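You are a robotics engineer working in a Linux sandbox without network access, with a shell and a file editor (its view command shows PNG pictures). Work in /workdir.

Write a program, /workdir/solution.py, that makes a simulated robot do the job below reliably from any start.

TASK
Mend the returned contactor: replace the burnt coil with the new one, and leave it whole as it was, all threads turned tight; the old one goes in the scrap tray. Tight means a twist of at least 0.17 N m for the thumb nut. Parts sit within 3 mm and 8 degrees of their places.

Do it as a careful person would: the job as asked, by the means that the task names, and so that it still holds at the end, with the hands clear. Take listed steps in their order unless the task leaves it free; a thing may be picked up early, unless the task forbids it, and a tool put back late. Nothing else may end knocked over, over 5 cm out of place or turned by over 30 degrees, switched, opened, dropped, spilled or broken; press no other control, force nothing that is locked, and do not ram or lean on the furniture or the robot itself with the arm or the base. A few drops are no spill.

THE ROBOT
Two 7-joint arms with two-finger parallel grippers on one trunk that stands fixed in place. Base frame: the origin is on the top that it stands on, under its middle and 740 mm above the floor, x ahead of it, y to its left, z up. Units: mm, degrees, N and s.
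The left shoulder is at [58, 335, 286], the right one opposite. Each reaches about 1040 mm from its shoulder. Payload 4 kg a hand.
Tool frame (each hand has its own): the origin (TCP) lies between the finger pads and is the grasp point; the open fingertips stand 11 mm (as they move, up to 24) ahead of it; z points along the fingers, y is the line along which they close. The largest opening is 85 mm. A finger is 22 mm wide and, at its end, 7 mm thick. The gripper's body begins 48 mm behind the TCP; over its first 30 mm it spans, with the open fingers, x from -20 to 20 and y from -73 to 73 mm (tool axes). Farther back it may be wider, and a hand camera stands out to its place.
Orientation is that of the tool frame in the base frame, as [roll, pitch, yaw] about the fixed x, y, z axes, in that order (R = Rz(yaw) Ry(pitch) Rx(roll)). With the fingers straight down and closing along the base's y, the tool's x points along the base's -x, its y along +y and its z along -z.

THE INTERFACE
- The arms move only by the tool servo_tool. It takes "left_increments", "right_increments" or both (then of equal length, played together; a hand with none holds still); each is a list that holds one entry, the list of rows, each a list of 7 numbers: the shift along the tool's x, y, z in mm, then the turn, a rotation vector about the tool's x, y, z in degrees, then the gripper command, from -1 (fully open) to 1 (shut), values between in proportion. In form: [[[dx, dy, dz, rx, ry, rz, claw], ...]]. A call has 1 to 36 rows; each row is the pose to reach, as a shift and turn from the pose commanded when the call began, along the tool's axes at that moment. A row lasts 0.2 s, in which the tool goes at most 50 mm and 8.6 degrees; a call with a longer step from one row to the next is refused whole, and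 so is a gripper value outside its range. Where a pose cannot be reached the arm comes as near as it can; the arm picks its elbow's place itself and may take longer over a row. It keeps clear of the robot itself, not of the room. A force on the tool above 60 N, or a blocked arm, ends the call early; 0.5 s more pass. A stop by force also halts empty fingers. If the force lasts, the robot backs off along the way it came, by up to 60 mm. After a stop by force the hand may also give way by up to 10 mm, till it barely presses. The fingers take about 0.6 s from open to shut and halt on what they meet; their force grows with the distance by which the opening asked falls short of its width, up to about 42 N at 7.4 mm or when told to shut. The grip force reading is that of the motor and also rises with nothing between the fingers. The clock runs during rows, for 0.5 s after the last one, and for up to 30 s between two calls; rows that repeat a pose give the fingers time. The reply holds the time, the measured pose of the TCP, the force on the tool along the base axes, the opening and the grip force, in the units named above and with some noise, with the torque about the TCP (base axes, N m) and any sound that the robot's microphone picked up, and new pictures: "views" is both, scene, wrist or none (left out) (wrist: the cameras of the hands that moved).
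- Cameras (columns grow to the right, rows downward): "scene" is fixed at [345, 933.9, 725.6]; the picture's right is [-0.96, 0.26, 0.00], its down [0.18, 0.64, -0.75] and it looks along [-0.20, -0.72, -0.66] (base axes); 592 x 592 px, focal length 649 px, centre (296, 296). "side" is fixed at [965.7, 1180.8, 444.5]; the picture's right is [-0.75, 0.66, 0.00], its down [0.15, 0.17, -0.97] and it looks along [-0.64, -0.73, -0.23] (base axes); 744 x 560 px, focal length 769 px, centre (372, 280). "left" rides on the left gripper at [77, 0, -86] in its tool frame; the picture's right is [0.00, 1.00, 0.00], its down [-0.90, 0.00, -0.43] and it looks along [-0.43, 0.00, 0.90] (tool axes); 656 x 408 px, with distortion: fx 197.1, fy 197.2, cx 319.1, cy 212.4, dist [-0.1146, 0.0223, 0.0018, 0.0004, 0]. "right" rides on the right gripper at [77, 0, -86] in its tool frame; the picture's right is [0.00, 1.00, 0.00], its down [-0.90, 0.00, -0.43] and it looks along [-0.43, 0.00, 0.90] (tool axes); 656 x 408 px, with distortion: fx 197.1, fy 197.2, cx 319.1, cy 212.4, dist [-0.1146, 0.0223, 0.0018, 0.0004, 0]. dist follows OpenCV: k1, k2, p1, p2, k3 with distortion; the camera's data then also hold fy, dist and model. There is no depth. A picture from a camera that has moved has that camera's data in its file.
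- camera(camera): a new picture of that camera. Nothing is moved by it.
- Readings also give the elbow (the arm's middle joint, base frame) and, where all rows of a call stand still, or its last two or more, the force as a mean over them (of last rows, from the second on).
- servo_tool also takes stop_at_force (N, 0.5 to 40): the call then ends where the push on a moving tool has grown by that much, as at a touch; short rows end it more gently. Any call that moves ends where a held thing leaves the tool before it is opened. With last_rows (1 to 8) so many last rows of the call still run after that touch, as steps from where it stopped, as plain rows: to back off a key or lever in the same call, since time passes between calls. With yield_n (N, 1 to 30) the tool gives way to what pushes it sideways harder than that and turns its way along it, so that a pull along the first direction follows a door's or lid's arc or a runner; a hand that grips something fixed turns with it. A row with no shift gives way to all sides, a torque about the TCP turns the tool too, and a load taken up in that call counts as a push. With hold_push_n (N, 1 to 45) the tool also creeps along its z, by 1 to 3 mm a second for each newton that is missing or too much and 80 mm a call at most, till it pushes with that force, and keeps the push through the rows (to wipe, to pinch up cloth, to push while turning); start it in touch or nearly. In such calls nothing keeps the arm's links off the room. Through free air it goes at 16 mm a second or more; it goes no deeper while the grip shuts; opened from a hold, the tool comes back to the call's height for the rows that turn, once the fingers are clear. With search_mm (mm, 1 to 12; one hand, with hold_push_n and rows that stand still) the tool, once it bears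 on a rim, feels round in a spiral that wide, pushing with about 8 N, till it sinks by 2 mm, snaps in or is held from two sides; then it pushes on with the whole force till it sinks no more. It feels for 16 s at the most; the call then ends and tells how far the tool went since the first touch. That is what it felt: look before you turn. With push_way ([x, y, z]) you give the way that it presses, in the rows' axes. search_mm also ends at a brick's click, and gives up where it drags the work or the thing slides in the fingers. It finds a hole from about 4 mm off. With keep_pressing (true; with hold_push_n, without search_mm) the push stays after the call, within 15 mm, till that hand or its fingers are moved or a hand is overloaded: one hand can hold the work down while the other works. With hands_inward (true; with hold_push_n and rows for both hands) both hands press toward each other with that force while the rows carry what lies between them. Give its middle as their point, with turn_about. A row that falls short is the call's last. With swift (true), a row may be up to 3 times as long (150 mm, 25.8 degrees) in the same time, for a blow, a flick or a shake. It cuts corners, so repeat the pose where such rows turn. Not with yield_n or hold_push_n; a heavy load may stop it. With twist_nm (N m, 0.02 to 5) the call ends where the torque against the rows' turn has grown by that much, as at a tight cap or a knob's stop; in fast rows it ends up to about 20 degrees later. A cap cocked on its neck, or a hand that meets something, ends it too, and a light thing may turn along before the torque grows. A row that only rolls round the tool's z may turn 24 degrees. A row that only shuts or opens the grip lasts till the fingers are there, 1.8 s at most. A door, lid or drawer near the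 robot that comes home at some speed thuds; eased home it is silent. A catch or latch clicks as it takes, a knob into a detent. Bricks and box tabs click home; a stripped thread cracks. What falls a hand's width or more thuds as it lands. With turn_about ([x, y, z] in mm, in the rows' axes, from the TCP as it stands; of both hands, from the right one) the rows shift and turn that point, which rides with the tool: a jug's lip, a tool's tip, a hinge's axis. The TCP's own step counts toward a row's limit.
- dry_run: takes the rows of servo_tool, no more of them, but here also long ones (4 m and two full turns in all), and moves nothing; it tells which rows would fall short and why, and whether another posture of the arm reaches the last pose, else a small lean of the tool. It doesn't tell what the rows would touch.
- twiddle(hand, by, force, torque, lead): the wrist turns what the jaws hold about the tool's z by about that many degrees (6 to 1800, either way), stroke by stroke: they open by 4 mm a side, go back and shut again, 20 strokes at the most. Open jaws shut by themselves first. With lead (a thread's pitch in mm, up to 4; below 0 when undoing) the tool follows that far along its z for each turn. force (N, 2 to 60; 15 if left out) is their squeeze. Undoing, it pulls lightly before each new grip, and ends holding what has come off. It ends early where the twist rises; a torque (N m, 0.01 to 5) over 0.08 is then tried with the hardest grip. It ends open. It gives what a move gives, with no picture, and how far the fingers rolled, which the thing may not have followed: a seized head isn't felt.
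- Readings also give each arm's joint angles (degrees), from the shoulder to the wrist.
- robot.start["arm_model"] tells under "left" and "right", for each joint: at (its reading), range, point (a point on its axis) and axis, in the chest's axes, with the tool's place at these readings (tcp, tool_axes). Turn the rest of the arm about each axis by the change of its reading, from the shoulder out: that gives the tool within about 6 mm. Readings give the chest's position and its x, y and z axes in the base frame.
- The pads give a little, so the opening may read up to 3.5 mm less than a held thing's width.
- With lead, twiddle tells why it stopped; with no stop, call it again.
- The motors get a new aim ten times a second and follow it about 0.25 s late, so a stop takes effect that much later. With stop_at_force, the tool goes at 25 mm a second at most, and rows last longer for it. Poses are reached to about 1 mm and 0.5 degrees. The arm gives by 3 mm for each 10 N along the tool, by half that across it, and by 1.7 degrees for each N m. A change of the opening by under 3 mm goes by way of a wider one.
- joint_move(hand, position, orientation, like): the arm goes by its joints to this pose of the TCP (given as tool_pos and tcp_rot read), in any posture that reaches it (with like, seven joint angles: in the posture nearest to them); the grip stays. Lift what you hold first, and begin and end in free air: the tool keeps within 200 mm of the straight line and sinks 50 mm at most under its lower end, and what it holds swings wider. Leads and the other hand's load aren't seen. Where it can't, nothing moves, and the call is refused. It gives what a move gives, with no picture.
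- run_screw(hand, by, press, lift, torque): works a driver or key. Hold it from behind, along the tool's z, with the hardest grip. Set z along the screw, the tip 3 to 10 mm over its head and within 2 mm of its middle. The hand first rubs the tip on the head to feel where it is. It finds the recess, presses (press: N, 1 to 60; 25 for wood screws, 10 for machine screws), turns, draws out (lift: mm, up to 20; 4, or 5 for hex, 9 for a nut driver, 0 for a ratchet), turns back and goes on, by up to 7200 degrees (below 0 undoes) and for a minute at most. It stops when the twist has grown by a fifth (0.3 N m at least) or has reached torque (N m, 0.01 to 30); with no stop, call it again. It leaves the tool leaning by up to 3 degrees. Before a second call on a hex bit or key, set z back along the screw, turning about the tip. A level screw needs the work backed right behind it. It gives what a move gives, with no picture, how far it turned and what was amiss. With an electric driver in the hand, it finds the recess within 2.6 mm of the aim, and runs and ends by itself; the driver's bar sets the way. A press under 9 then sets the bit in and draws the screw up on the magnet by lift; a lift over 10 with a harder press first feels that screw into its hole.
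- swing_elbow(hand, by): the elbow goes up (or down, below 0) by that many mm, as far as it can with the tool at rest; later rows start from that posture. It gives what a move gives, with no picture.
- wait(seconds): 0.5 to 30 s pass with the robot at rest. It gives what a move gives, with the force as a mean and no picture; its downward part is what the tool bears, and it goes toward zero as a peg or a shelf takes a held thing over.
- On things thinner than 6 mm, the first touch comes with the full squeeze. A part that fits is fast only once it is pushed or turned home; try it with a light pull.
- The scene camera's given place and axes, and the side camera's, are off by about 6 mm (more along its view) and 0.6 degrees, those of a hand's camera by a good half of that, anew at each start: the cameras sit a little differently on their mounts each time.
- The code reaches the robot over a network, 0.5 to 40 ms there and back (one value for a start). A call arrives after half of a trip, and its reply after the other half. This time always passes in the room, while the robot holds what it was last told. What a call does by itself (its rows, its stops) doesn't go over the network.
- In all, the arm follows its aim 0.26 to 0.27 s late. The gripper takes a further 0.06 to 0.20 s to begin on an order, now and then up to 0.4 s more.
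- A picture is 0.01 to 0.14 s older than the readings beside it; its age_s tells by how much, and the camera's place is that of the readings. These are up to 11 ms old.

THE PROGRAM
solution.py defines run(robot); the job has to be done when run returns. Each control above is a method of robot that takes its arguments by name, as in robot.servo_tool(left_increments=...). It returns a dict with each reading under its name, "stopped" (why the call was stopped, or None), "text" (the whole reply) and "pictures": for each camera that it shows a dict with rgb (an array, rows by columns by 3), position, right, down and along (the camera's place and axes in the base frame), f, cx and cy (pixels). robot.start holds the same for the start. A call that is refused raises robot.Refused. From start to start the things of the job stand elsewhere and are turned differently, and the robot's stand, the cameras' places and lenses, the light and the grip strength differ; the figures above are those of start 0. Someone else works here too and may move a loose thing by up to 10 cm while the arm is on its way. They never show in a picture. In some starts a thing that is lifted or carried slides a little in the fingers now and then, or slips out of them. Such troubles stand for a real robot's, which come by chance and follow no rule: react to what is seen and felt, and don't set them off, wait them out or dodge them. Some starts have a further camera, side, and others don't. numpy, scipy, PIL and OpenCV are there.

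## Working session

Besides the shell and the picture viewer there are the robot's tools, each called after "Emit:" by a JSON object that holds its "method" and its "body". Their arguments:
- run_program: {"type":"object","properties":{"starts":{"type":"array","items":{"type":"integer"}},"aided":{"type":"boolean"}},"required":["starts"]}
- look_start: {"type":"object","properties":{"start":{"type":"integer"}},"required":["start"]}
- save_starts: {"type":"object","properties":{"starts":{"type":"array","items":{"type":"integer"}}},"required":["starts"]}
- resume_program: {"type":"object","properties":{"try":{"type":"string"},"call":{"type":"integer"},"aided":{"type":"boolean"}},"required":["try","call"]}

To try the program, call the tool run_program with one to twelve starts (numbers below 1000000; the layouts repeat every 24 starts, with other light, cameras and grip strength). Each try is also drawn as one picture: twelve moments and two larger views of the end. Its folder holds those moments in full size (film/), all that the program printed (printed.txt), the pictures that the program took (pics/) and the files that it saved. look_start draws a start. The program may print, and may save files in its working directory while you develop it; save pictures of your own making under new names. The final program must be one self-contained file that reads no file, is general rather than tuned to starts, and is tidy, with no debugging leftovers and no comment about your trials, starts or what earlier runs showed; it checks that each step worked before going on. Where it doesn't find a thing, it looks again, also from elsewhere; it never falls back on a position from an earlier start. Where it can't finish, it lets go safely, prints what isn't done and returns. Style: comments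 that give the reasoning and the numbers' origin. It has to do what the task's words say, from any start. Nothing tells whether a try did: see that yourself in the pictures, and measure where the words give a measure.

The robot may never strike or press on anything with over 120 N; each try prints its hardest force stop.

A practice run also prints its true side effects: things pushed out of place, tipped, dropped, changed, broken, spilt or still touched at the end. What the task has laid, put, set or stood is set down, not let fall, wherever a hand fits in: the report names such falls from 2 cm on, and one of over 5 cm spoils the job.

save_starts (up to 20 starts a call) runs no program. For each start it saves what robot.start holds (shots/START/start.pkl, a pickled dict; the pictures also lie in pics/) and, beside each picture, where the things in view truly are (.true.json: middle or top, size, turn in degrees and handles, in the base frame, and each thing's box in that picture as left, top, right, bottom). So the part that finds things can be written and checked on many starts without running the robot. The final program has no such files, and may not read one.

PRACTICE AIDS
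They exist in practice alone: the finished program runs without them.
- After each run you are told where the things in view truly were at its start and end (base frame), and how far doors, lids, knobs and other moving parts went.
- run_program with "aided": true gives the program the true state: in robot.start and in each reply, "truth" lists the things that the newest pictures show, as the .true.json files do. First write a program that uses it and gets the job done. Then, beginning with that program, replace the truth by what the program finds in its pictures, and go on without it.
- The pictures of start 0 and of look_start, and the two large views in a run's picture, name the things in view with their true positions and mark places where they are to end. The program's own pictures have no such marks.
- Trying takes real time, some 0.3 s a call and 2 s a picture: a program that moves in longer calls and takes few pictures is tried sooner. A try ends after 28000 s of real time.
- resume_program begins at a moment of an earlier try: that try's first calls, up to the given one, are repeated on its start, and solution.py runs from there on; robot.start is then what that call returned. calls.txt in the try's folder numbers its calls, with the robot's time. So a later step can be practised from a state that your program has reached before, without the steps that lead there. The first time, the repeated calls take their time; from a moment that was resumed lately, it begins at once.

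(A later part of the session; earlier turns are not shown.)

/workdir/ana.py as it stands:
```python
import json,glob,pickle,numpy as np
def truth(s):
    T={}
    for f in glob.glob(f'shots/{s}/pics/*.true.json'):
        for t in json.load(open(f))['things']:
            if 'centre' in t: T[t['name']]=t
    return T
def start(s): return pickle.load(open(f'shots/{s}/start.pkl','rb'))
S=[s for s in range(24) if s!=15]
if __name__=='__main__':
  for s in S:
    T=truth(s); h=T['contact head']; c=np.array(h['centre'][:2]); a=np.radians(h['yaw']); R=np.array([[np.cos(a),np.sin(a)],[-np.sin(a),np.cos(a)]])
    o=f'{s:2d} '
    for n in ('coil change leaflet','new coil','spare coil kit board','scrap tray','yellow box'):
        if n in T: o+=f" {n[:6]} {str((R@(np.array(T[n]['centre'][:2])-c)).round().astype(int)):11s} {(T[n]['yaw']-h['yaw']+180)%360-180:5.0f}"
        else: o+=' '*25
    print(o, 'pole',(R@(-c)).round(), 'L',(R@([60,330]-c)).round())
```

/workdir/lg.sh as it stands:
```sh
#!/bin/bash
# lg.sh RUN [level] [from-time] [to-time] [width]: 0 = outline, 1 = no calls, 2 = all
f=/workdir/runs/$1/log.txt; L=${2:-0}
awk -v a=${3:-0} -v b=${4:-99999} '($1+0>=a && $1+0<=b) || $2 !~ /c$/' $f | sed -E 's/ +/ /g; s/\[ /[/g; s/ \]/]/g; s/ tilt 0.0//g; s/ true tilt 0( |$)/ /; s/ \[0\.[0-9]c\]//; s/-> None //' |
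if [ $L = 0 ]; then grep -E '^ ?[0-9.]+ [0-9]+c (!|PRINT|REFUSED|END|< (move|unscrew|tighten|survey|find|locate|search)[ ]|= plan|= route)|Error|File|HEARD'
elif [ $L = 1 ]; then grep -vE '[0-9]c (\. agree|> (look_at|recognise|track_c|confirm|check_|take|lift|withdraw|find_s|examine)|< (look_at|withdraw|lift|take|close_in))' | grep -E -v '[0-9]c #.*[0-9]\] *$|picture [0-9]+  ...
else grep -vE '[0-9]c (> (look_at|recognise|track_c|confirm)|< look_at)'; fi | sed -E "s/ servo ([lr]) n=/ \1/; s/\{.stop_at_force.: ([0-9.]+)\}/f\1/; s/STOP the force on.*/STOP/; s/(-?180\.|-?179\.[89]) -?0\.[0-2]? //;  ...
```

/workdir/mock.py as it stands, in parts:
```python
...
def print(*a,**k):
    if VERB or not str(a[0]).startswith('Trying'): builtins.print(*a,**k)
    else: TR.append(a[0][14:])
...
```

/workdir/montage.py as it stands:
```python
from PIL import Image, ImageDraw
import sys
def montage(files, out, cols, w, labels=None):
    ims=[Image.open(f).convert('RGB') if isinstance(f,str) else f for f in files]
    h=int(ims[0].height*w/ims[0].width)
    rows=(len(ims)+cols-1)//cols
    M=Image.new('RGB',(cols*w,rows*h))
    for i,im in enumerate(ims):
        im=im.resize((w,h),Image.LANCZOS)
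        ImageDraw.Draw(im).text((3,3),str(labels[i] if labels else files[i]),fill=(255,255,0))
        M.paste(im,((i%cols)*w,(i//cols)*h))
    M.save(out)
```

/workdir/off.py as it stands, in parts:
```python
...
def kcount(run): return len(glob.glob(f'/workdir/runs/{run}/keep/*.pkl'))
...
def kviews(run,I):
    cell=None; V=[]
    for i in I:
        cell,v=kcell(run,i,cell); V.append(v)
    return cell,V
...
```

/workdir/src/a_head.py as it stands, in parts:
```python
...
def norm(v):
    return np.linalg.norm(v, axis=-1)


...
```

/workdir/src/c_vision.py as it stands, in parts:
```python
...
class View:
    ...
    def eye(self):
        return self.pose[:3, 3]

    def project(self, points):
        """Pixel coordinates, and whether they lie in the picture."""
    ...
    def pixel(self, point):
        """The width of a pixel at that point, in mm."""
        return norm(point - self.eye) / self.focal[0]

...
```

```bash
cd /workdir && ./lg.sh 043_start842 0 400 9999 230 | head -70
```

```text
 413.1 26c < move head: c=[198. 64.4 23.1] yaw -0.0 | err [0. 0.4 0.1] dyaw -0.0 [1.6c]
 413.1 26c = plan(armature, aside, None) -> Step(Grasp(left at [0. 0. 40.] y=[0. 1. 0.] z=[-0.1 0. -1.] w=45.6 o=68) -> [-62.2 -175.3 0.] yaw 30.9 last=True) armature: c=[58.9 -174.4 70.1] yaw 90.1 | err [-0.1 -0.4 0.1] dyaw 0.1
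 441.5 27c < move armature: c=[-62.8 -176.2 21.1] yaw 30.2 | err [-0.8 0.8 0.1] dyaw -0.8 [1.3c]
 455.7 28c < find scrap tray: c=[51.1 157.2 15.] yaw 64.8 | err [0.1 1.2 -0.] dyaw -0.2
 455.7 28c = plan(burnt coil, tray, None) -> Step(Grasp(left at [0. -1.5 33.] y=[0. 1. 0.] z=[-0.1 0. -1.] w=45.0 o=67) -> [46.6 161.9 11.3] yaw 120.1 tilt 24.0 last=True) burnt coil: c=[60.7 -174.6 40.5] yaw 90.3 | err [-0.3 -0.6
 477.2 30c = route([55. 150.4 98.1] yaw -59.8 tilt 162.9, 900) -> 2 legs [1.0c]
 492.9 30c ! confirm Mishap the burnt coil is not where it was
 515.6 31c < locate burnt coil: c=[51.3 151. 19.5] yaw 118.6 | err [-0.7 0. -0.5] dyaw 0.6 [1.0c]
 515.6 31c < move burnt coil: c=[51.3 151. 19.5] yaw 118.6 | err [-0.7 0. -0.5] dyaw 0.6 [4.1c]
 515.6 39c = plan(new coil, seat, None) -> Step(Grasp(left at [0. -6.3 26.2] y=[-1. -0. -0.] z=[0. 0.5 -0.9] w=36.0 o=58) -> [216.3 -256.8 0.1] yaw 120.5 last=False) new coil: c=[151.7 -419.7 20.3] yaw 102.6 tilt 16.8 | err [-1.4 
 562.0 40c = plan(new coil, seat, None) -> Step(Grasp(left at [0. -1.5 33.] y=[0. 1. 0.] z=[-0.1 0. -1.] w=45.0 o=67) -> [59. -174.2 25.] yaw 90.1 last=True) new coil: c=[218.1 -256. 15.5] yaw 120.7 | err [-0.9 -0. -0.5] dyaw -0.3
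 623.9 43c < locate new coil: c=[60.9 -173.8 40.] yaw -90.5 tilt 176.5 | err [-1.2 0.2 -3.] dyaw 179.5 [2.0c]
 623.9 43c ! check_seat Mishap the new coil does not sit right
 623.9 43c ! insert Mishap the new coil does not sit right
 623.9 43c ! move Mishap the new coil does not sit right
 623.9 43c PRINT Trying again: the new coil does not sit right.
 627.6 43c = plan(new coil, seat, None) new coil: c=[60.9 -173.8 40.] yaw -90.5 tilt 176.5 | err [-1.2 0.2 -3.] dyaw 179.5
 645.2 44c ! move Mishap there is no way to move the new coil
 645.2 44c PRINT Trying again: there is no way to move the new coil.
 670.1 46c < locate new coil: c=[64.6 -172.8 43.6] yaw 90.4 tilt 12.2 | err [0.4 1.2 -0.4] dyaw 0.4 true tilt 8 [2.1c]
 670.1 46c = plan(new coil, seat, None) -> Step(Grasp(left at [0. -1.5 33.] y=[0. 1. 0.] z=[-0.1 0. -1.] w=45.0 o=67) -> [60. -174.1 25.] yaw 90.5 last=True) new coil: c=[64.6 -172.8 43.6] yaw 90.4 tilt 12.2 | err [0.4 1.2 -0.4] d
 739.9 48c ! insert Mishap the new coil does not go in
 739.9 48c ! move Mishap the new coil does not go in
 739.9 48c PRINT Trying again: the new coil does not go in.
 742.0 48c = plan(new coil, aside, Grasp(left at [0.2 -0.8 34.5] y=[-0. 1. -0.] z=[-0.1 -0. -1.] w=45.0 o=67)) -> Step(Grasp(left at [0.2 -0.8 34.5] y=[-0. 1. -0.] z=[-0.1 -0. -1.] w=45.0 o=67) -> [216.1 -256.9 0.2] yaw 120.3 tilt
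 755.0 49c = plan(new coil, seat, None) -> Step(Grasp(left at [0. -1.5 33.] y=[0. 1. 0.] z=[-0.1 0. -1.] w=45.0 o=67) -> [59.6 -173.9 25.] yaw 90.7 last=True) new coil: c=[217.7 -257.7 15.5] yaw 120.7 | err [-0.3 0.3 -0.5] dyaw -0
 827.3 52c < locate new coil: c=[61.3 -175.6 40.3] yaw 91.3 tilt 3.8 | err [0.2 0.5 -0.7] dyaw 0.3 [1.9c]
 827.3 52c < move new coil: c=[61.1 -174.4 40.5] yaw 90.3 | err [0.1 1.6 -0.5] dyaw -0.7 [4.2c]
 827.3 52c = plan(armature, seat, None) -> Step(Grasp(left at [0. 0. 40.] y=[0. 1. 0.] z=[-0.1 0. -1.] w=45.6 o=68) -> [59.6 -174.5 49.] yaw 90.3 last=True) armature: c=[-62.8 -176.2 21.1] yaw 30.2 | err [-0.8 0.8 0.1] dyaw -0.8
 863.3 54c < move armature: c=[59.6 -174.7 70.1] yaw 89.9 | err [-0.4 0.3 0.1] dyaw -0.1 [1.8c]
 863.3 54c = plan(head, seat, None) -> Step(Grasp(left at [0. 0. 36.] y=[0. 1. 0.] z=[-0.1 0. -1.] w=56.2 o=78) -> [59.5 -174.7 56.] yaw 89.9 last=True) head: c=[198. 64.4 23.1] yaw -0.0 | err [0. 0.4 0.1] dyaw -0.0
 896.9 56c < move head: c=[59.9 -174.5 79.1] yaw 90.6 | err [-0.1 0.5 0.1] dyaw 0.6 [2.2c]
 896.9 57c = plan(thumb nut, seat, None) -> Step(Grasp(left at [0. 0. 27.5] y=[-1. 0. 0.] z=[0. 0. -1.] w=24.7 o=47) -> [59.5 -140.5 102.] yaw 90.6 last=True) thumb nut: c=[177.7 -76. 8.5] yaw 121.0 | err [-0.3 0. -0.5] dyaw 50.0
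 917.4 57c #410 l13 [-177.7 -28.9 -81.8 0.5 0. 30.1] -> [15.1 -141.4 163.7] [-179.5 -0.1 1.6] F [-0.5 0.1 -0.3] T -0.01 w 12.7 0.1 q [10 93 57 -92] el18 STOP stopped in row 13 (left hand): the held thing left HEARD thud
 917.4 57c ! insert Mishap the thumb nut slipped out of the fingers
 917.4 57c ! move Mishap the thumb nut slipped out of the fingers
 917.4 57c ! tighten Mishap the thumb nut slipped out of the fingers
 917.4 57c PRINT Trying again: the thumb nut slipped out of the fingers.
1042.4 68c = route([228.5 -76.9 220.] yaw -30.0 tilt 180.0, 900) -> 4 legs [1.6c]
1508.6 90c ! search Stuck the thumb nut is nowhere to be seen
1508.6 90c ! locate Stuck the thumb nut is nowhere to be seen
1508.6 90c ! tighten Stuck the thumb nut is nowhere to be seen
1508.6 90c PRINT Stopped: the thumb nut is nowhere to be seen. Not done: put on and tighten a thumb nut; put on and tighten a thumb nut.
1513.8 91c END 526 MB
```

```bash
cd /workdir && ./lg.sh 043_start842 2 917 1100 170 | grep -E 'picture|examine|recognise|search' | head -50; python3 -c "
from off import *
print(kcount('043_start842'))"
```

```text
 919.4 57c > examine(thumb nut, [15.2 -141. 63.3], list11)
 922.6 57c #414 picture 104 left
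 928.8 57c #416 picture 105 left
 933.5 57c #418 picture 106 left
 933.5 59c < recognise -> [[11.2 -140.9 59.8] yaw 121.0 tilt 1.7, -0.25] [1.3c]
 933.5 59c < examine -> False thumb nut: c=[15.2 -141. 63.3] yaw 120.7 tilt 0.5 | err [15.2 -99. 54.3] dyaw -174.3 true tilt 180 [1.5c]
 933.5 59c > search(thumb nut)
 938.7 59c #421 picture 107 left
 946.1 59c #424 picture 108 left
 946.1 59c #425 picture 109 scene
 946.1 59c = candidates(thumb nut, views[107, 108, 109], list11, [15.2 -141. 0.], 400, <function Cell.search.<locals>.fresh at 0x7f5ad266c540>) -> 0.66@[-0.9 -34.2]/3 0.4
 946.1 59c > examine(thumb nut, [-0.1 -40.5 10.8], list11)
 946.1 59c < examine -> False thumb nut: c=[15.2 -141. 63.3] yaw 120.7 tilt 0.5 | err [15.2 -99. 54.3] dyaw -174.3 true tilt 180
 946.1 59c > examine(thumb nut, [59.9 -174.5 72.], list11)
 950.0 59c #427 picture 110 left
 953.9 60c #429 picture 111 left
 957.9 60c #431 picture 112 left
 957.9 61c < recognise -> [[63.6 -144.7 108.] yaw 90.5 tilt 17.2, -0.36] [1.4c]
 957.9 61c < examine -> False thumb nut: c=[15.2 -141. 63.3] yaw 120.7 tilt 0.5 | err [15.2 -99. 54.3] dyaw -174.3 true tilt 180 [1.9c]
 957.9 61c > examine(thumb nut, [92.7 -183.6 10.8], list11)
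 965.0 61c #433 picture 113 left
 971.5 61c #435 picture 114 left
 977.5 62c #439 picture 115 left
 977.5 63c < recognise -> [[89.5 -181.5 19.6] yaw -90.8 tilt 74.3, 0.63] [1.2c]
 977.5 63c < examine -> False thumb nut: c=[15.2 -141. 63.3] yaw 120.7 tilt 0.5 | err [15.2 -99. 54.3] dyaw -174.3 true tilt 180 [1.5c]
 987.4 63c #442 picture 116 left
 989.4 63c #444 picture 117 left
 989.4 63c = candidates(thumb nut, views[116, 117], list11, [14.6 -381. -0.], 400, <function Cell.search.<locals>.fresh at 0x7f5ad266c540>) -> 0.87@[-0.7 -44.]/0 0.02@[10
 989.4 63c > examine(thumb nut, [-0.7 -44. 8.6], list11)
 989.4 63c < examine -> False thumb nut: c=[15.2 -141. 63.3] yaw 120.7 tilt 0.5 | err [15.2 -99. 54.3] dyaw -174.3 true tilt 180
 997.4 63c #446 picture 118 left
1005.7 64c #449 picture 119 left
1005.7 64c = candidates(thumb nut, views[118, 119], list11, [15.8 99. 0.], 400, <function Cell.search.<locals>.fresh at 0x7f5ad266c540>) -> 2.70@[-107.2 292.2]/7 2.57@[-1
1005.7 64c > examine(thumb nut, [-106.1 283.7 12.2], list11)
1013.5 64c #452 picture 120 left
1023.3 64c #456 picture 121 left
1026.3 64c #458 picture 122 left
1026.3 65c < recognise -> [[-101.8 288.7 7.2] yaw 89.9 tilt 90.8, 0.73]
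1026.3 65c < examine -> False thumb nut: c=[15.2 -141. 63.3] yaw 120.7 tilt 0.5 | err [15.2 -99. 54.3] dyaw -174.3 true tilt 180 [1.2c]
1026.3 65c > examine(thumb nut, [-106.8 284.3 12.2], list11)
1026.3 65c #459 picture 123 left
1030.3 65c #461 picture 124 left
1038.5 65c #464 picture 125 left
1038.5 66c < recognise -> [[-101.6 288.8 7.2] yaw 88.4 tilt 91.3, 0.76]
1038.5 66c < examine -> False thumb nut: c=[15.2 -141. 63.3] yaw 120.7 tilt 0.5 | err [15.2 -99. 54.3] dyaw -174.3 true tilt 180 [1.0c]
1051.6 68c #467 picture 126 left
1057.6 68c #470 picture 127 left
1057.6 68c = candidates(thumb nut, views[126, 127], list11, [255.2 -141.6 -0.], 400, <function Cell.search.<locals>.fresh at 0x7f5ad266c540>) -> 0.44@[98.6 110.9]/-117 0.
1057.6 68c > examine(thumb nut, [92.7 113.3 10.8], list11)
1063.2 68c #472 picture 128 left
186
```

View /workdir/runs/043_start842/film.png

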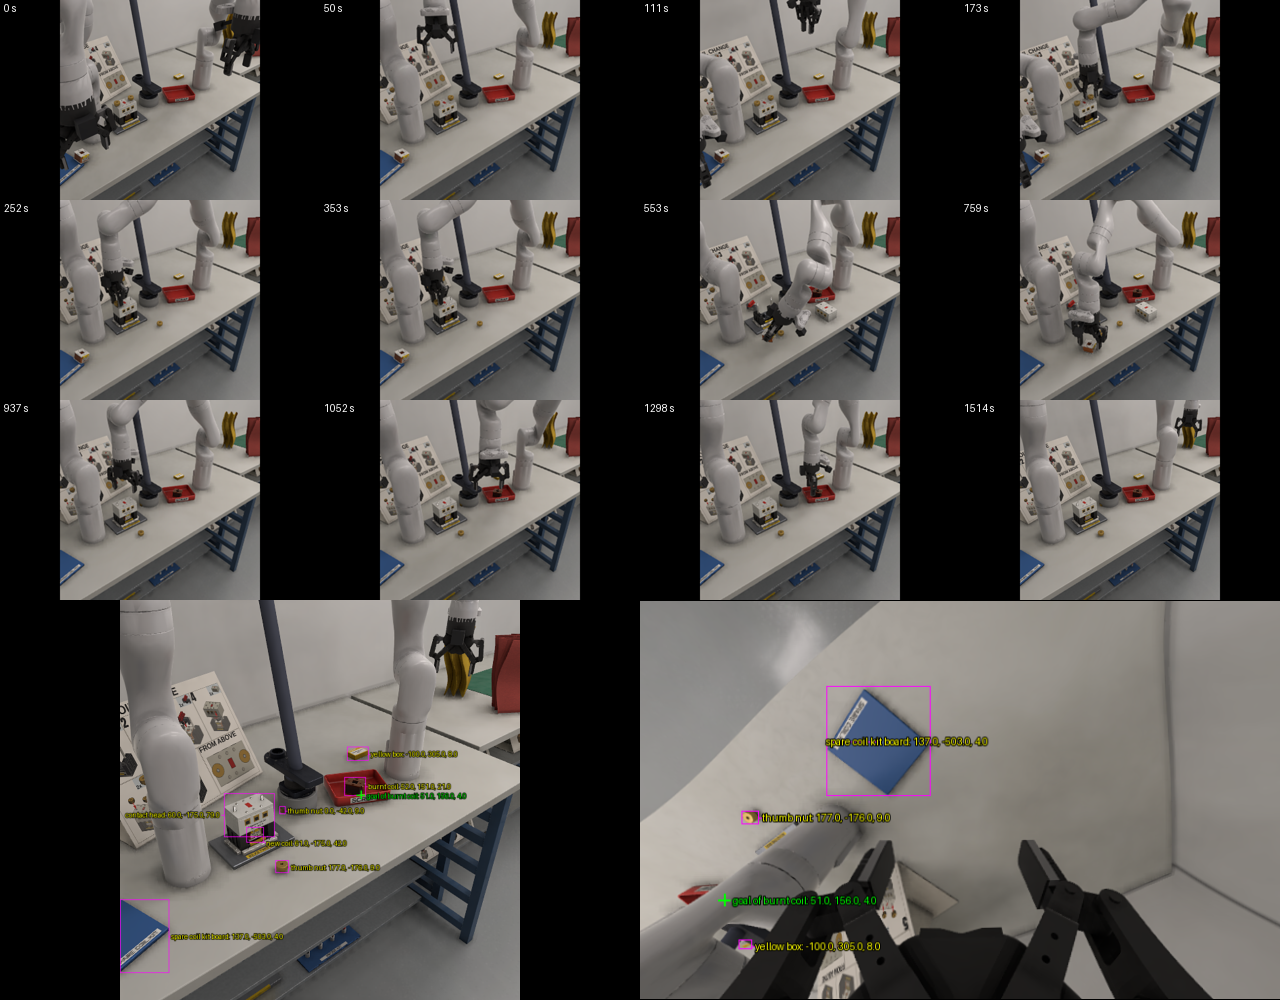

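```bash
cd /workdir && cat > t38.py <<'EOF'
from off import *
run='043_start842'
cell,V=kviews(run,list(range(104,186)))
P=np.array([0,-42,9.])
ims=[];lab=[]
for v in V:
    uv,ins=v.project(P)
    if ins and v.eye[1]<-20 or v.idx==109:
        h=110/v.pixel(P); size=400;k=size/(2*h)
        c=v.project(np.array([0,-20,30.]))[0]
        M=np.array([[k,0,size/2-k*c[0]],[0,k,size/2-k*c[1]]])
        im=cv2.warpAffine(v.rgb,M,(size,size),flags=cv2.INTER_CUBIC); im=(255*(im/255.)**.65).astype('u1')
        q=M[:,:2]@uv+M[:,2]; cv2.circle(im,(int(q[0]),int(q[1])),30,(0,255,0),1)
        ims.append((np.linalg.norm(v.eye-P),Image.fromarray(im),f'{v.idx} {v.eye.round()}'))
ims.sort(key=lambda x:x[0])
montage([i[1] for i in ims[:12]],'/workdir/pics/m.png',4,400,[i[2] for i in ims[:12]])
EOF
python3 t38.py
```

```text
(no output)
```

View /workdir/pics/m.png

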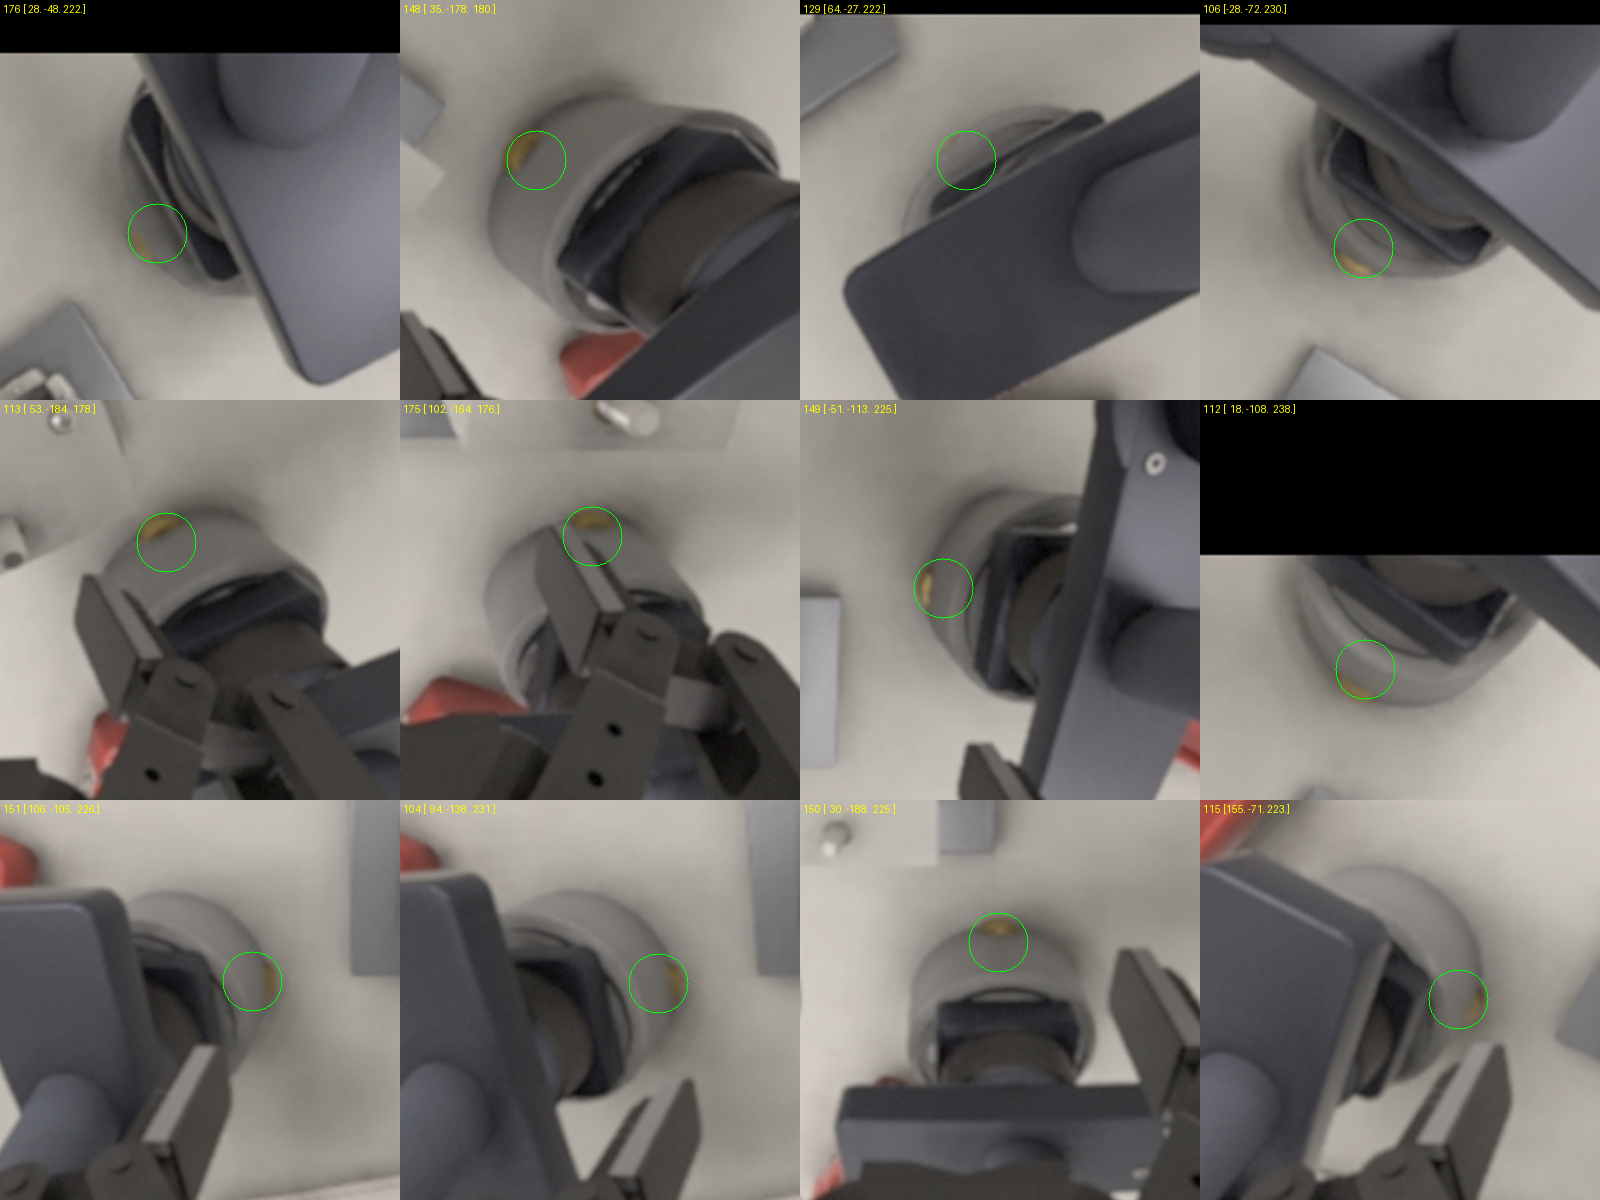

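```bash
cd /workdir && ./lg.sh 043_start842 2 575 625 200 | grep -vE 'track_cont' | cut -c1-200 | head -80
```

```text
 576.0 40c #237 l6 [6.7 -0.1 -54.6] -> [219. -256.7 89.] [-179.8 -7.1 -58.8] F [-0.3 0.1 -0.5] T 0.01 w 45.1 37.9 q [10 76 50 -12] el23 
 576.0 40c #238 picture 57 left
 576.0 40c > check_hold(left, view57)
 576.0 40c . agree new coil e=0.51 c=0.36 q=0.69 at [218. -257.4 56.4] yaw 121.2 tilt 0.2
 576.0 40c . agree new coil e=0.51 c=0.36 q=0.69 at [218. -257.3 56.3] yaw 121.2 tilt 0.2
 576.0 40c < check_hold -> True new coil: c=[219.2 -256.5 71.8] yaw 121.2 tilt 0.2 | err [0.2 -0.5 0.8] dyaw 0.2 hold [-4. 1.3 32.5] [0. 0.1 -0.]
 576.0 40c < lift -> None
 576.0 40c > insert(new coil, Step(Grasp(left at [0. -1.5 33.] y=[0. 1. 0.] z=[-0.1 0. -1.] w=45.0 o=67) -> [59. -174.2 25.] yaw 90.1 last=True))
 580.0 40c #239 l16 [-184.5 67.3 -98.9 -3.9 -0.1 31.] -> [59.1 -124.6 163.] [-179.9 -6.8 -90.1] F [-0.3 -0.2 -1.] T -0.02 w 45.1 37.7 q [-1 105 44 -1] el9 
 580.0 40c #240 picture 58 left
 582.9 40c #241 r11 [-159.6 190.4 -2.4 -0.3 -0. 29.7] -> [58.6 -710.6 379.8] [-89.8] F [0.9 0.2 -1.] T 0.03 w 85.3 0.0 q [-2 83 88 0] el10 
 584.3 40c #242 l4 [49.4 0. 5.] -> [60.1 -174. 164.5] [-179.9 -6.9 -90.1] F [0.1 0.7 -1.8] T 0.0 w 45.1 37.5 q [0 95 48 0] el8 
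 584.3 40c #243 picture 59 left
 584.3 41c > check_hold(left, view59)
 584.3 41c . agree new coil e=0.57 c=0.34 q=0.74 at [58.7 -173.7 131.3] yaw 89.8 tilt 0.1
 584.3 41c . agree new coil e=0.57 c=0.34 q=0.74 at [58.7 -173.6 131.1] yaw 89.8 tilt 0.1
 584.3 41c < check_hold -> True new coil: c=[60.1 -173.7 146.6] yaw 89.8 tilt 0.1 | err [0.1 -0.7 -0.4] dyaw -0.2 hold [-4.4 1.5 33.1] [0. 0. -0.1]
 584.3 41c . agree contactor e=0.55 c=0.66 q=0.88 at [59.7 -174. -0.] yaw 90.2
 585.4 41c #244 l1 [0.3 -1. -0.6 -0. 0. 0.1] -> [61. -174.8 165.5] [-179.9 -6.9 -90.1] F [0.1 0.6 -0.9] T -0.01 w 45.1 37.7 q [0 95 49 0] el8 
 589.4 41c #245 l17 [-10.3 -0. 83.4] f5 -> [61.3 -173.6 80.4] [-179.9 -6.8 -90.1] F [0.3 -0.2 -1.3] T -0.03 w 45.1 37.7 q [0 100 36 0] el5 
 589.4 41c #246 picture 60 left
 589.4 41c > check_hold(left, view60)
 589.4 41c . agree new coil e=0.54 c=0.33 q=0.70 at [59.9 -173. 47.1] yaw 89.9 tilt 0.3
 589.4 41c . agree new coil e=0.54 c=0.33 q=0.71 at [59.9 -173. 47.] yaw 89.9 tilt 0.3
 589.4 41c < check_hold -> True new coil: c=[61.3 -173.1 62.5] yaw 89.9 tilt 0.3 | err [-0.7 -0.1 -0.5] dyaw -0.1 hold [-4.5 1.5 33.1] [-0.1 -0.1 -0.]
 589.4 41c . agree contactor e=0.53 c=0.69 q=0.88 at [59.6 -174.3 -0.] yaw 90.2
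 590.5 41c #247 l1 [0.6 0.3 -0.2 -0.1 0.2 0.3] -> [60.5 -174.4 80.7] [179.8 -7.2 -90.1] F [0.3 1.1 -1.7] T 0.0 w 45.1 38.0 q [-1 101 35 0] el8 
 595.4 41c #248 l22 [-3.1 -0.2 25.6 0. -0. 0.1] f3 -> [62.1 -174.5 57.9] [179.8 -7.2 -90.1] F [0. -0.2 0.7] T -0.01 w 45.1 37.7 q [-1 102 32 0] el6 STOP stopped in row 22 (left hand): the force on the
 596.8 41c #249 l2 [0. 0. 0.] -> [62.1 -174.4 57.8] [179.8 -7.2 -90.1] F [-1. 0.1 0.2] T -0.02 w 67.2 0.1 q [-1 102 32 0] el6 
 599.1 41c #250 l9 [13.4 0.4 -106.3] -> [61.7 -175.4 164.] [179.8 -7.3 -90.] F [0. 0.1 0.3] T -0.02 w 67.2 0.0 q [-2 95 48 0] el11 
 599.1 41c > check_seat(new coil, left)
 599.1 41c #251 picture 61 left
 599.1 41c . agree contactor e=0.52 c=0.51 q=0.77 at [59.6 -174. -0.] yaw 90.4
 599.1 41c . agree new coil e=0.65 c=0.17 q=0.73 at [60.2 -173.7 25.2] yaw 90.1 tilt 0.1
 599.1 41c . agree new coil e=0.70 c=0.25 q=0.83 at [60.1 -167.3 24.6] yaw 89.8 tilt 10.9
 599.1 41c > locate(new coil)
 599.1 41c > examine(new coil, [61.5 -174.1 40.5], list11)
 600.7 41c #252 l2 [0. 0. 0.] -> [61.5 -175.6 163.8] [179.8 -7.3 -90.] F [-0.1 -0.1 -0.4] T -0.01 w 85.2 0.1 q [-2 95 48 0] el11 
 607.4 41c #253 l30 [-6.9 0.3 48.7 -9.4 -2.8 149.7] -> [60.8 -173.7 115.5] [119.8] F [0.2 -0.6 0.8] T 0.0 w 85.2 0.0 q [-38 90 57 126] el118 
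 607.4 41c #254 picture 62 left
 609.3 41c #255 swing l n=0 {'by': 300} -> [60.6 -174. 115.9] [119.8] F [-0.1 -0.4 0.3] T -0.02 w 85.2 0.1 q [-5 90 52 148] el17 SHORT 
 615.1 41c #256 l26 [59.5 34.8 -34.1 0.1 -0.2 -148.1] -> [60.8 -105.4 150.3] [-91.9] F [0.3 -0.1 0.6] T -0.02 w 85.2 0.1 q [34 103 53 21] el82 
 616.8 41c #257 l6 [-1. 0. 34.5 0. 0. -2.1] -> [61.5 -103.3 115.8] [-90.1] F [-0.1 0.5 -0.2] T -0.01 w 85.2 0.1 q [32 106 48 22] el82 
 616.8 41c #258 picture 63 left
 623.9 42c #259 l32 [70. -0.2 0. -0. 0. -150.] -> [62.4 -174.1 115.6] [179.9 -0.4 60.2] F [0.6 0.6 0.8] T -0.01 w 85.2 0.1 q [37 91 57 -126] el102 
 623.9 42c #260 picture 64 left
 623.9 42c . agree new coil e=0.76 c=0.34 q=0.93 at [60.1 -173.2 55.4] yaw 90.3 tilt 176.1
 623.9 42c . agree new coil e=0.72 c=0.31 q=0.88 at [61.2 -174.6 24.1] yaw -89.7 tilt 3.1
 623.9 42c . agree new coil e=0.75 c=0.36 q=0.93 at [59.2 -174.4 24.3] yaw 89.8 tilt 2.8
 623.9 42c . agree new coil e=0.76 c=0.35 q=0.94 at [60.1 -173.3 55.3] yaw -90.2 tilt 175.6
 623.9 42c . agree new coil e=0.51 c=0.23 q=0.62 at [60.1 -184. 31.8] yaw 179.3 tilt 174.2
 623.9 42c . agree new coil e=0.51 c=0.23 q=0.62 at [58.8 -186.9 0.9] yaw -0.7 tilt 5.8
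 623.9 42c . agree new coil e=0.75 c=0.37 q=0.93 at [59.3 -174.4 24.4] yaw 89.8 tilt 2.8
 623.9 42c . agree new coil e=0.75 c=0.37 q=0.93 at [59.3 -174.4 24.4] yaw 89.8 tilt 2.8
 623.9 43c . agree new coil e=0.68 c=0.38 q=0.87 at [62.9 -174.4 24.6] yaw 90.3 tilt 5.5
 623.9 43c . agree new coil e=0.60 c=0.31 q=0.75 at [63.7 -182.6 25.4] yaw 88.2 tilt 18.4
 623.9 43c . agree new coil e=0.68 c=0.37 q=0.87 at [62.6 -174.5 24.6] yaw 90.3 tilt 5.1
 623.9 43c . agree new coil e=0.77 c=0.34 q=0.93 at [60.1 -173.2 55.5] yaw 90.3 tilt 176.2
 623.9 43c . agree new coil e=0.76 c=0.35 q=0.94 at [60.1 -173.2 55.6] yaw -90.5 tilt 176.5
 623.9 43c . agree new coil e=0.67 c=0.31 q=0.82 at [59.2 -174.5 24.4] yaw -90.3 tilt 3.0
 623.9 43c . agree e=0.68 c=0.37 q=0.87 at [62.6 -174.5 24.6] yaw 90.3 tilt 5.1
 623.9 43c . agree e=0.77 c=0.34 q=0.93 at [60.1 -173.2 55.5] yaw 90.3 tilt 176.2
 623.9 43c . agree e=0.76 c=0.35 q=0.94 at [60.1 -173.2 55.6] yaw -90.5 tilt 176.5
 623.9 43c . agree e=0.67 c=0.31 q=0.82 at [59.2 -174.5 24.4] yaw -90.3 tilt 3.0
 623.9 43c < recognise -> [[60.1 -173.2 55.6] yaw -90.5 tilt 176.5, 0.96] [1.6c]
 623.9 43c < examine -> True new coil: c=[60.9 -173.8 40.] yaw -90.5 tilt 176.5 | err [-1.2 0.2 -3.] dyaw 179.5 [2.0c]
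 623.9 43c < locate new coil: c=[60.9 -173.8 40.] yaw -90.5 tilt 176.5 | err [-1.2 0.2 -3.] dyaw 179.5 [2.0c]
 623.9 43c ! check_seat Mishap the new coil does not sit right
 623.9 43c ! insert Mishap the new coil does not sit right
 623.9 43c ! move Mishap the new coil does not sit right
 623.9 43c PRINT Trying again: the new coil does not sit right.
 623.9 43c > withdraw()
```

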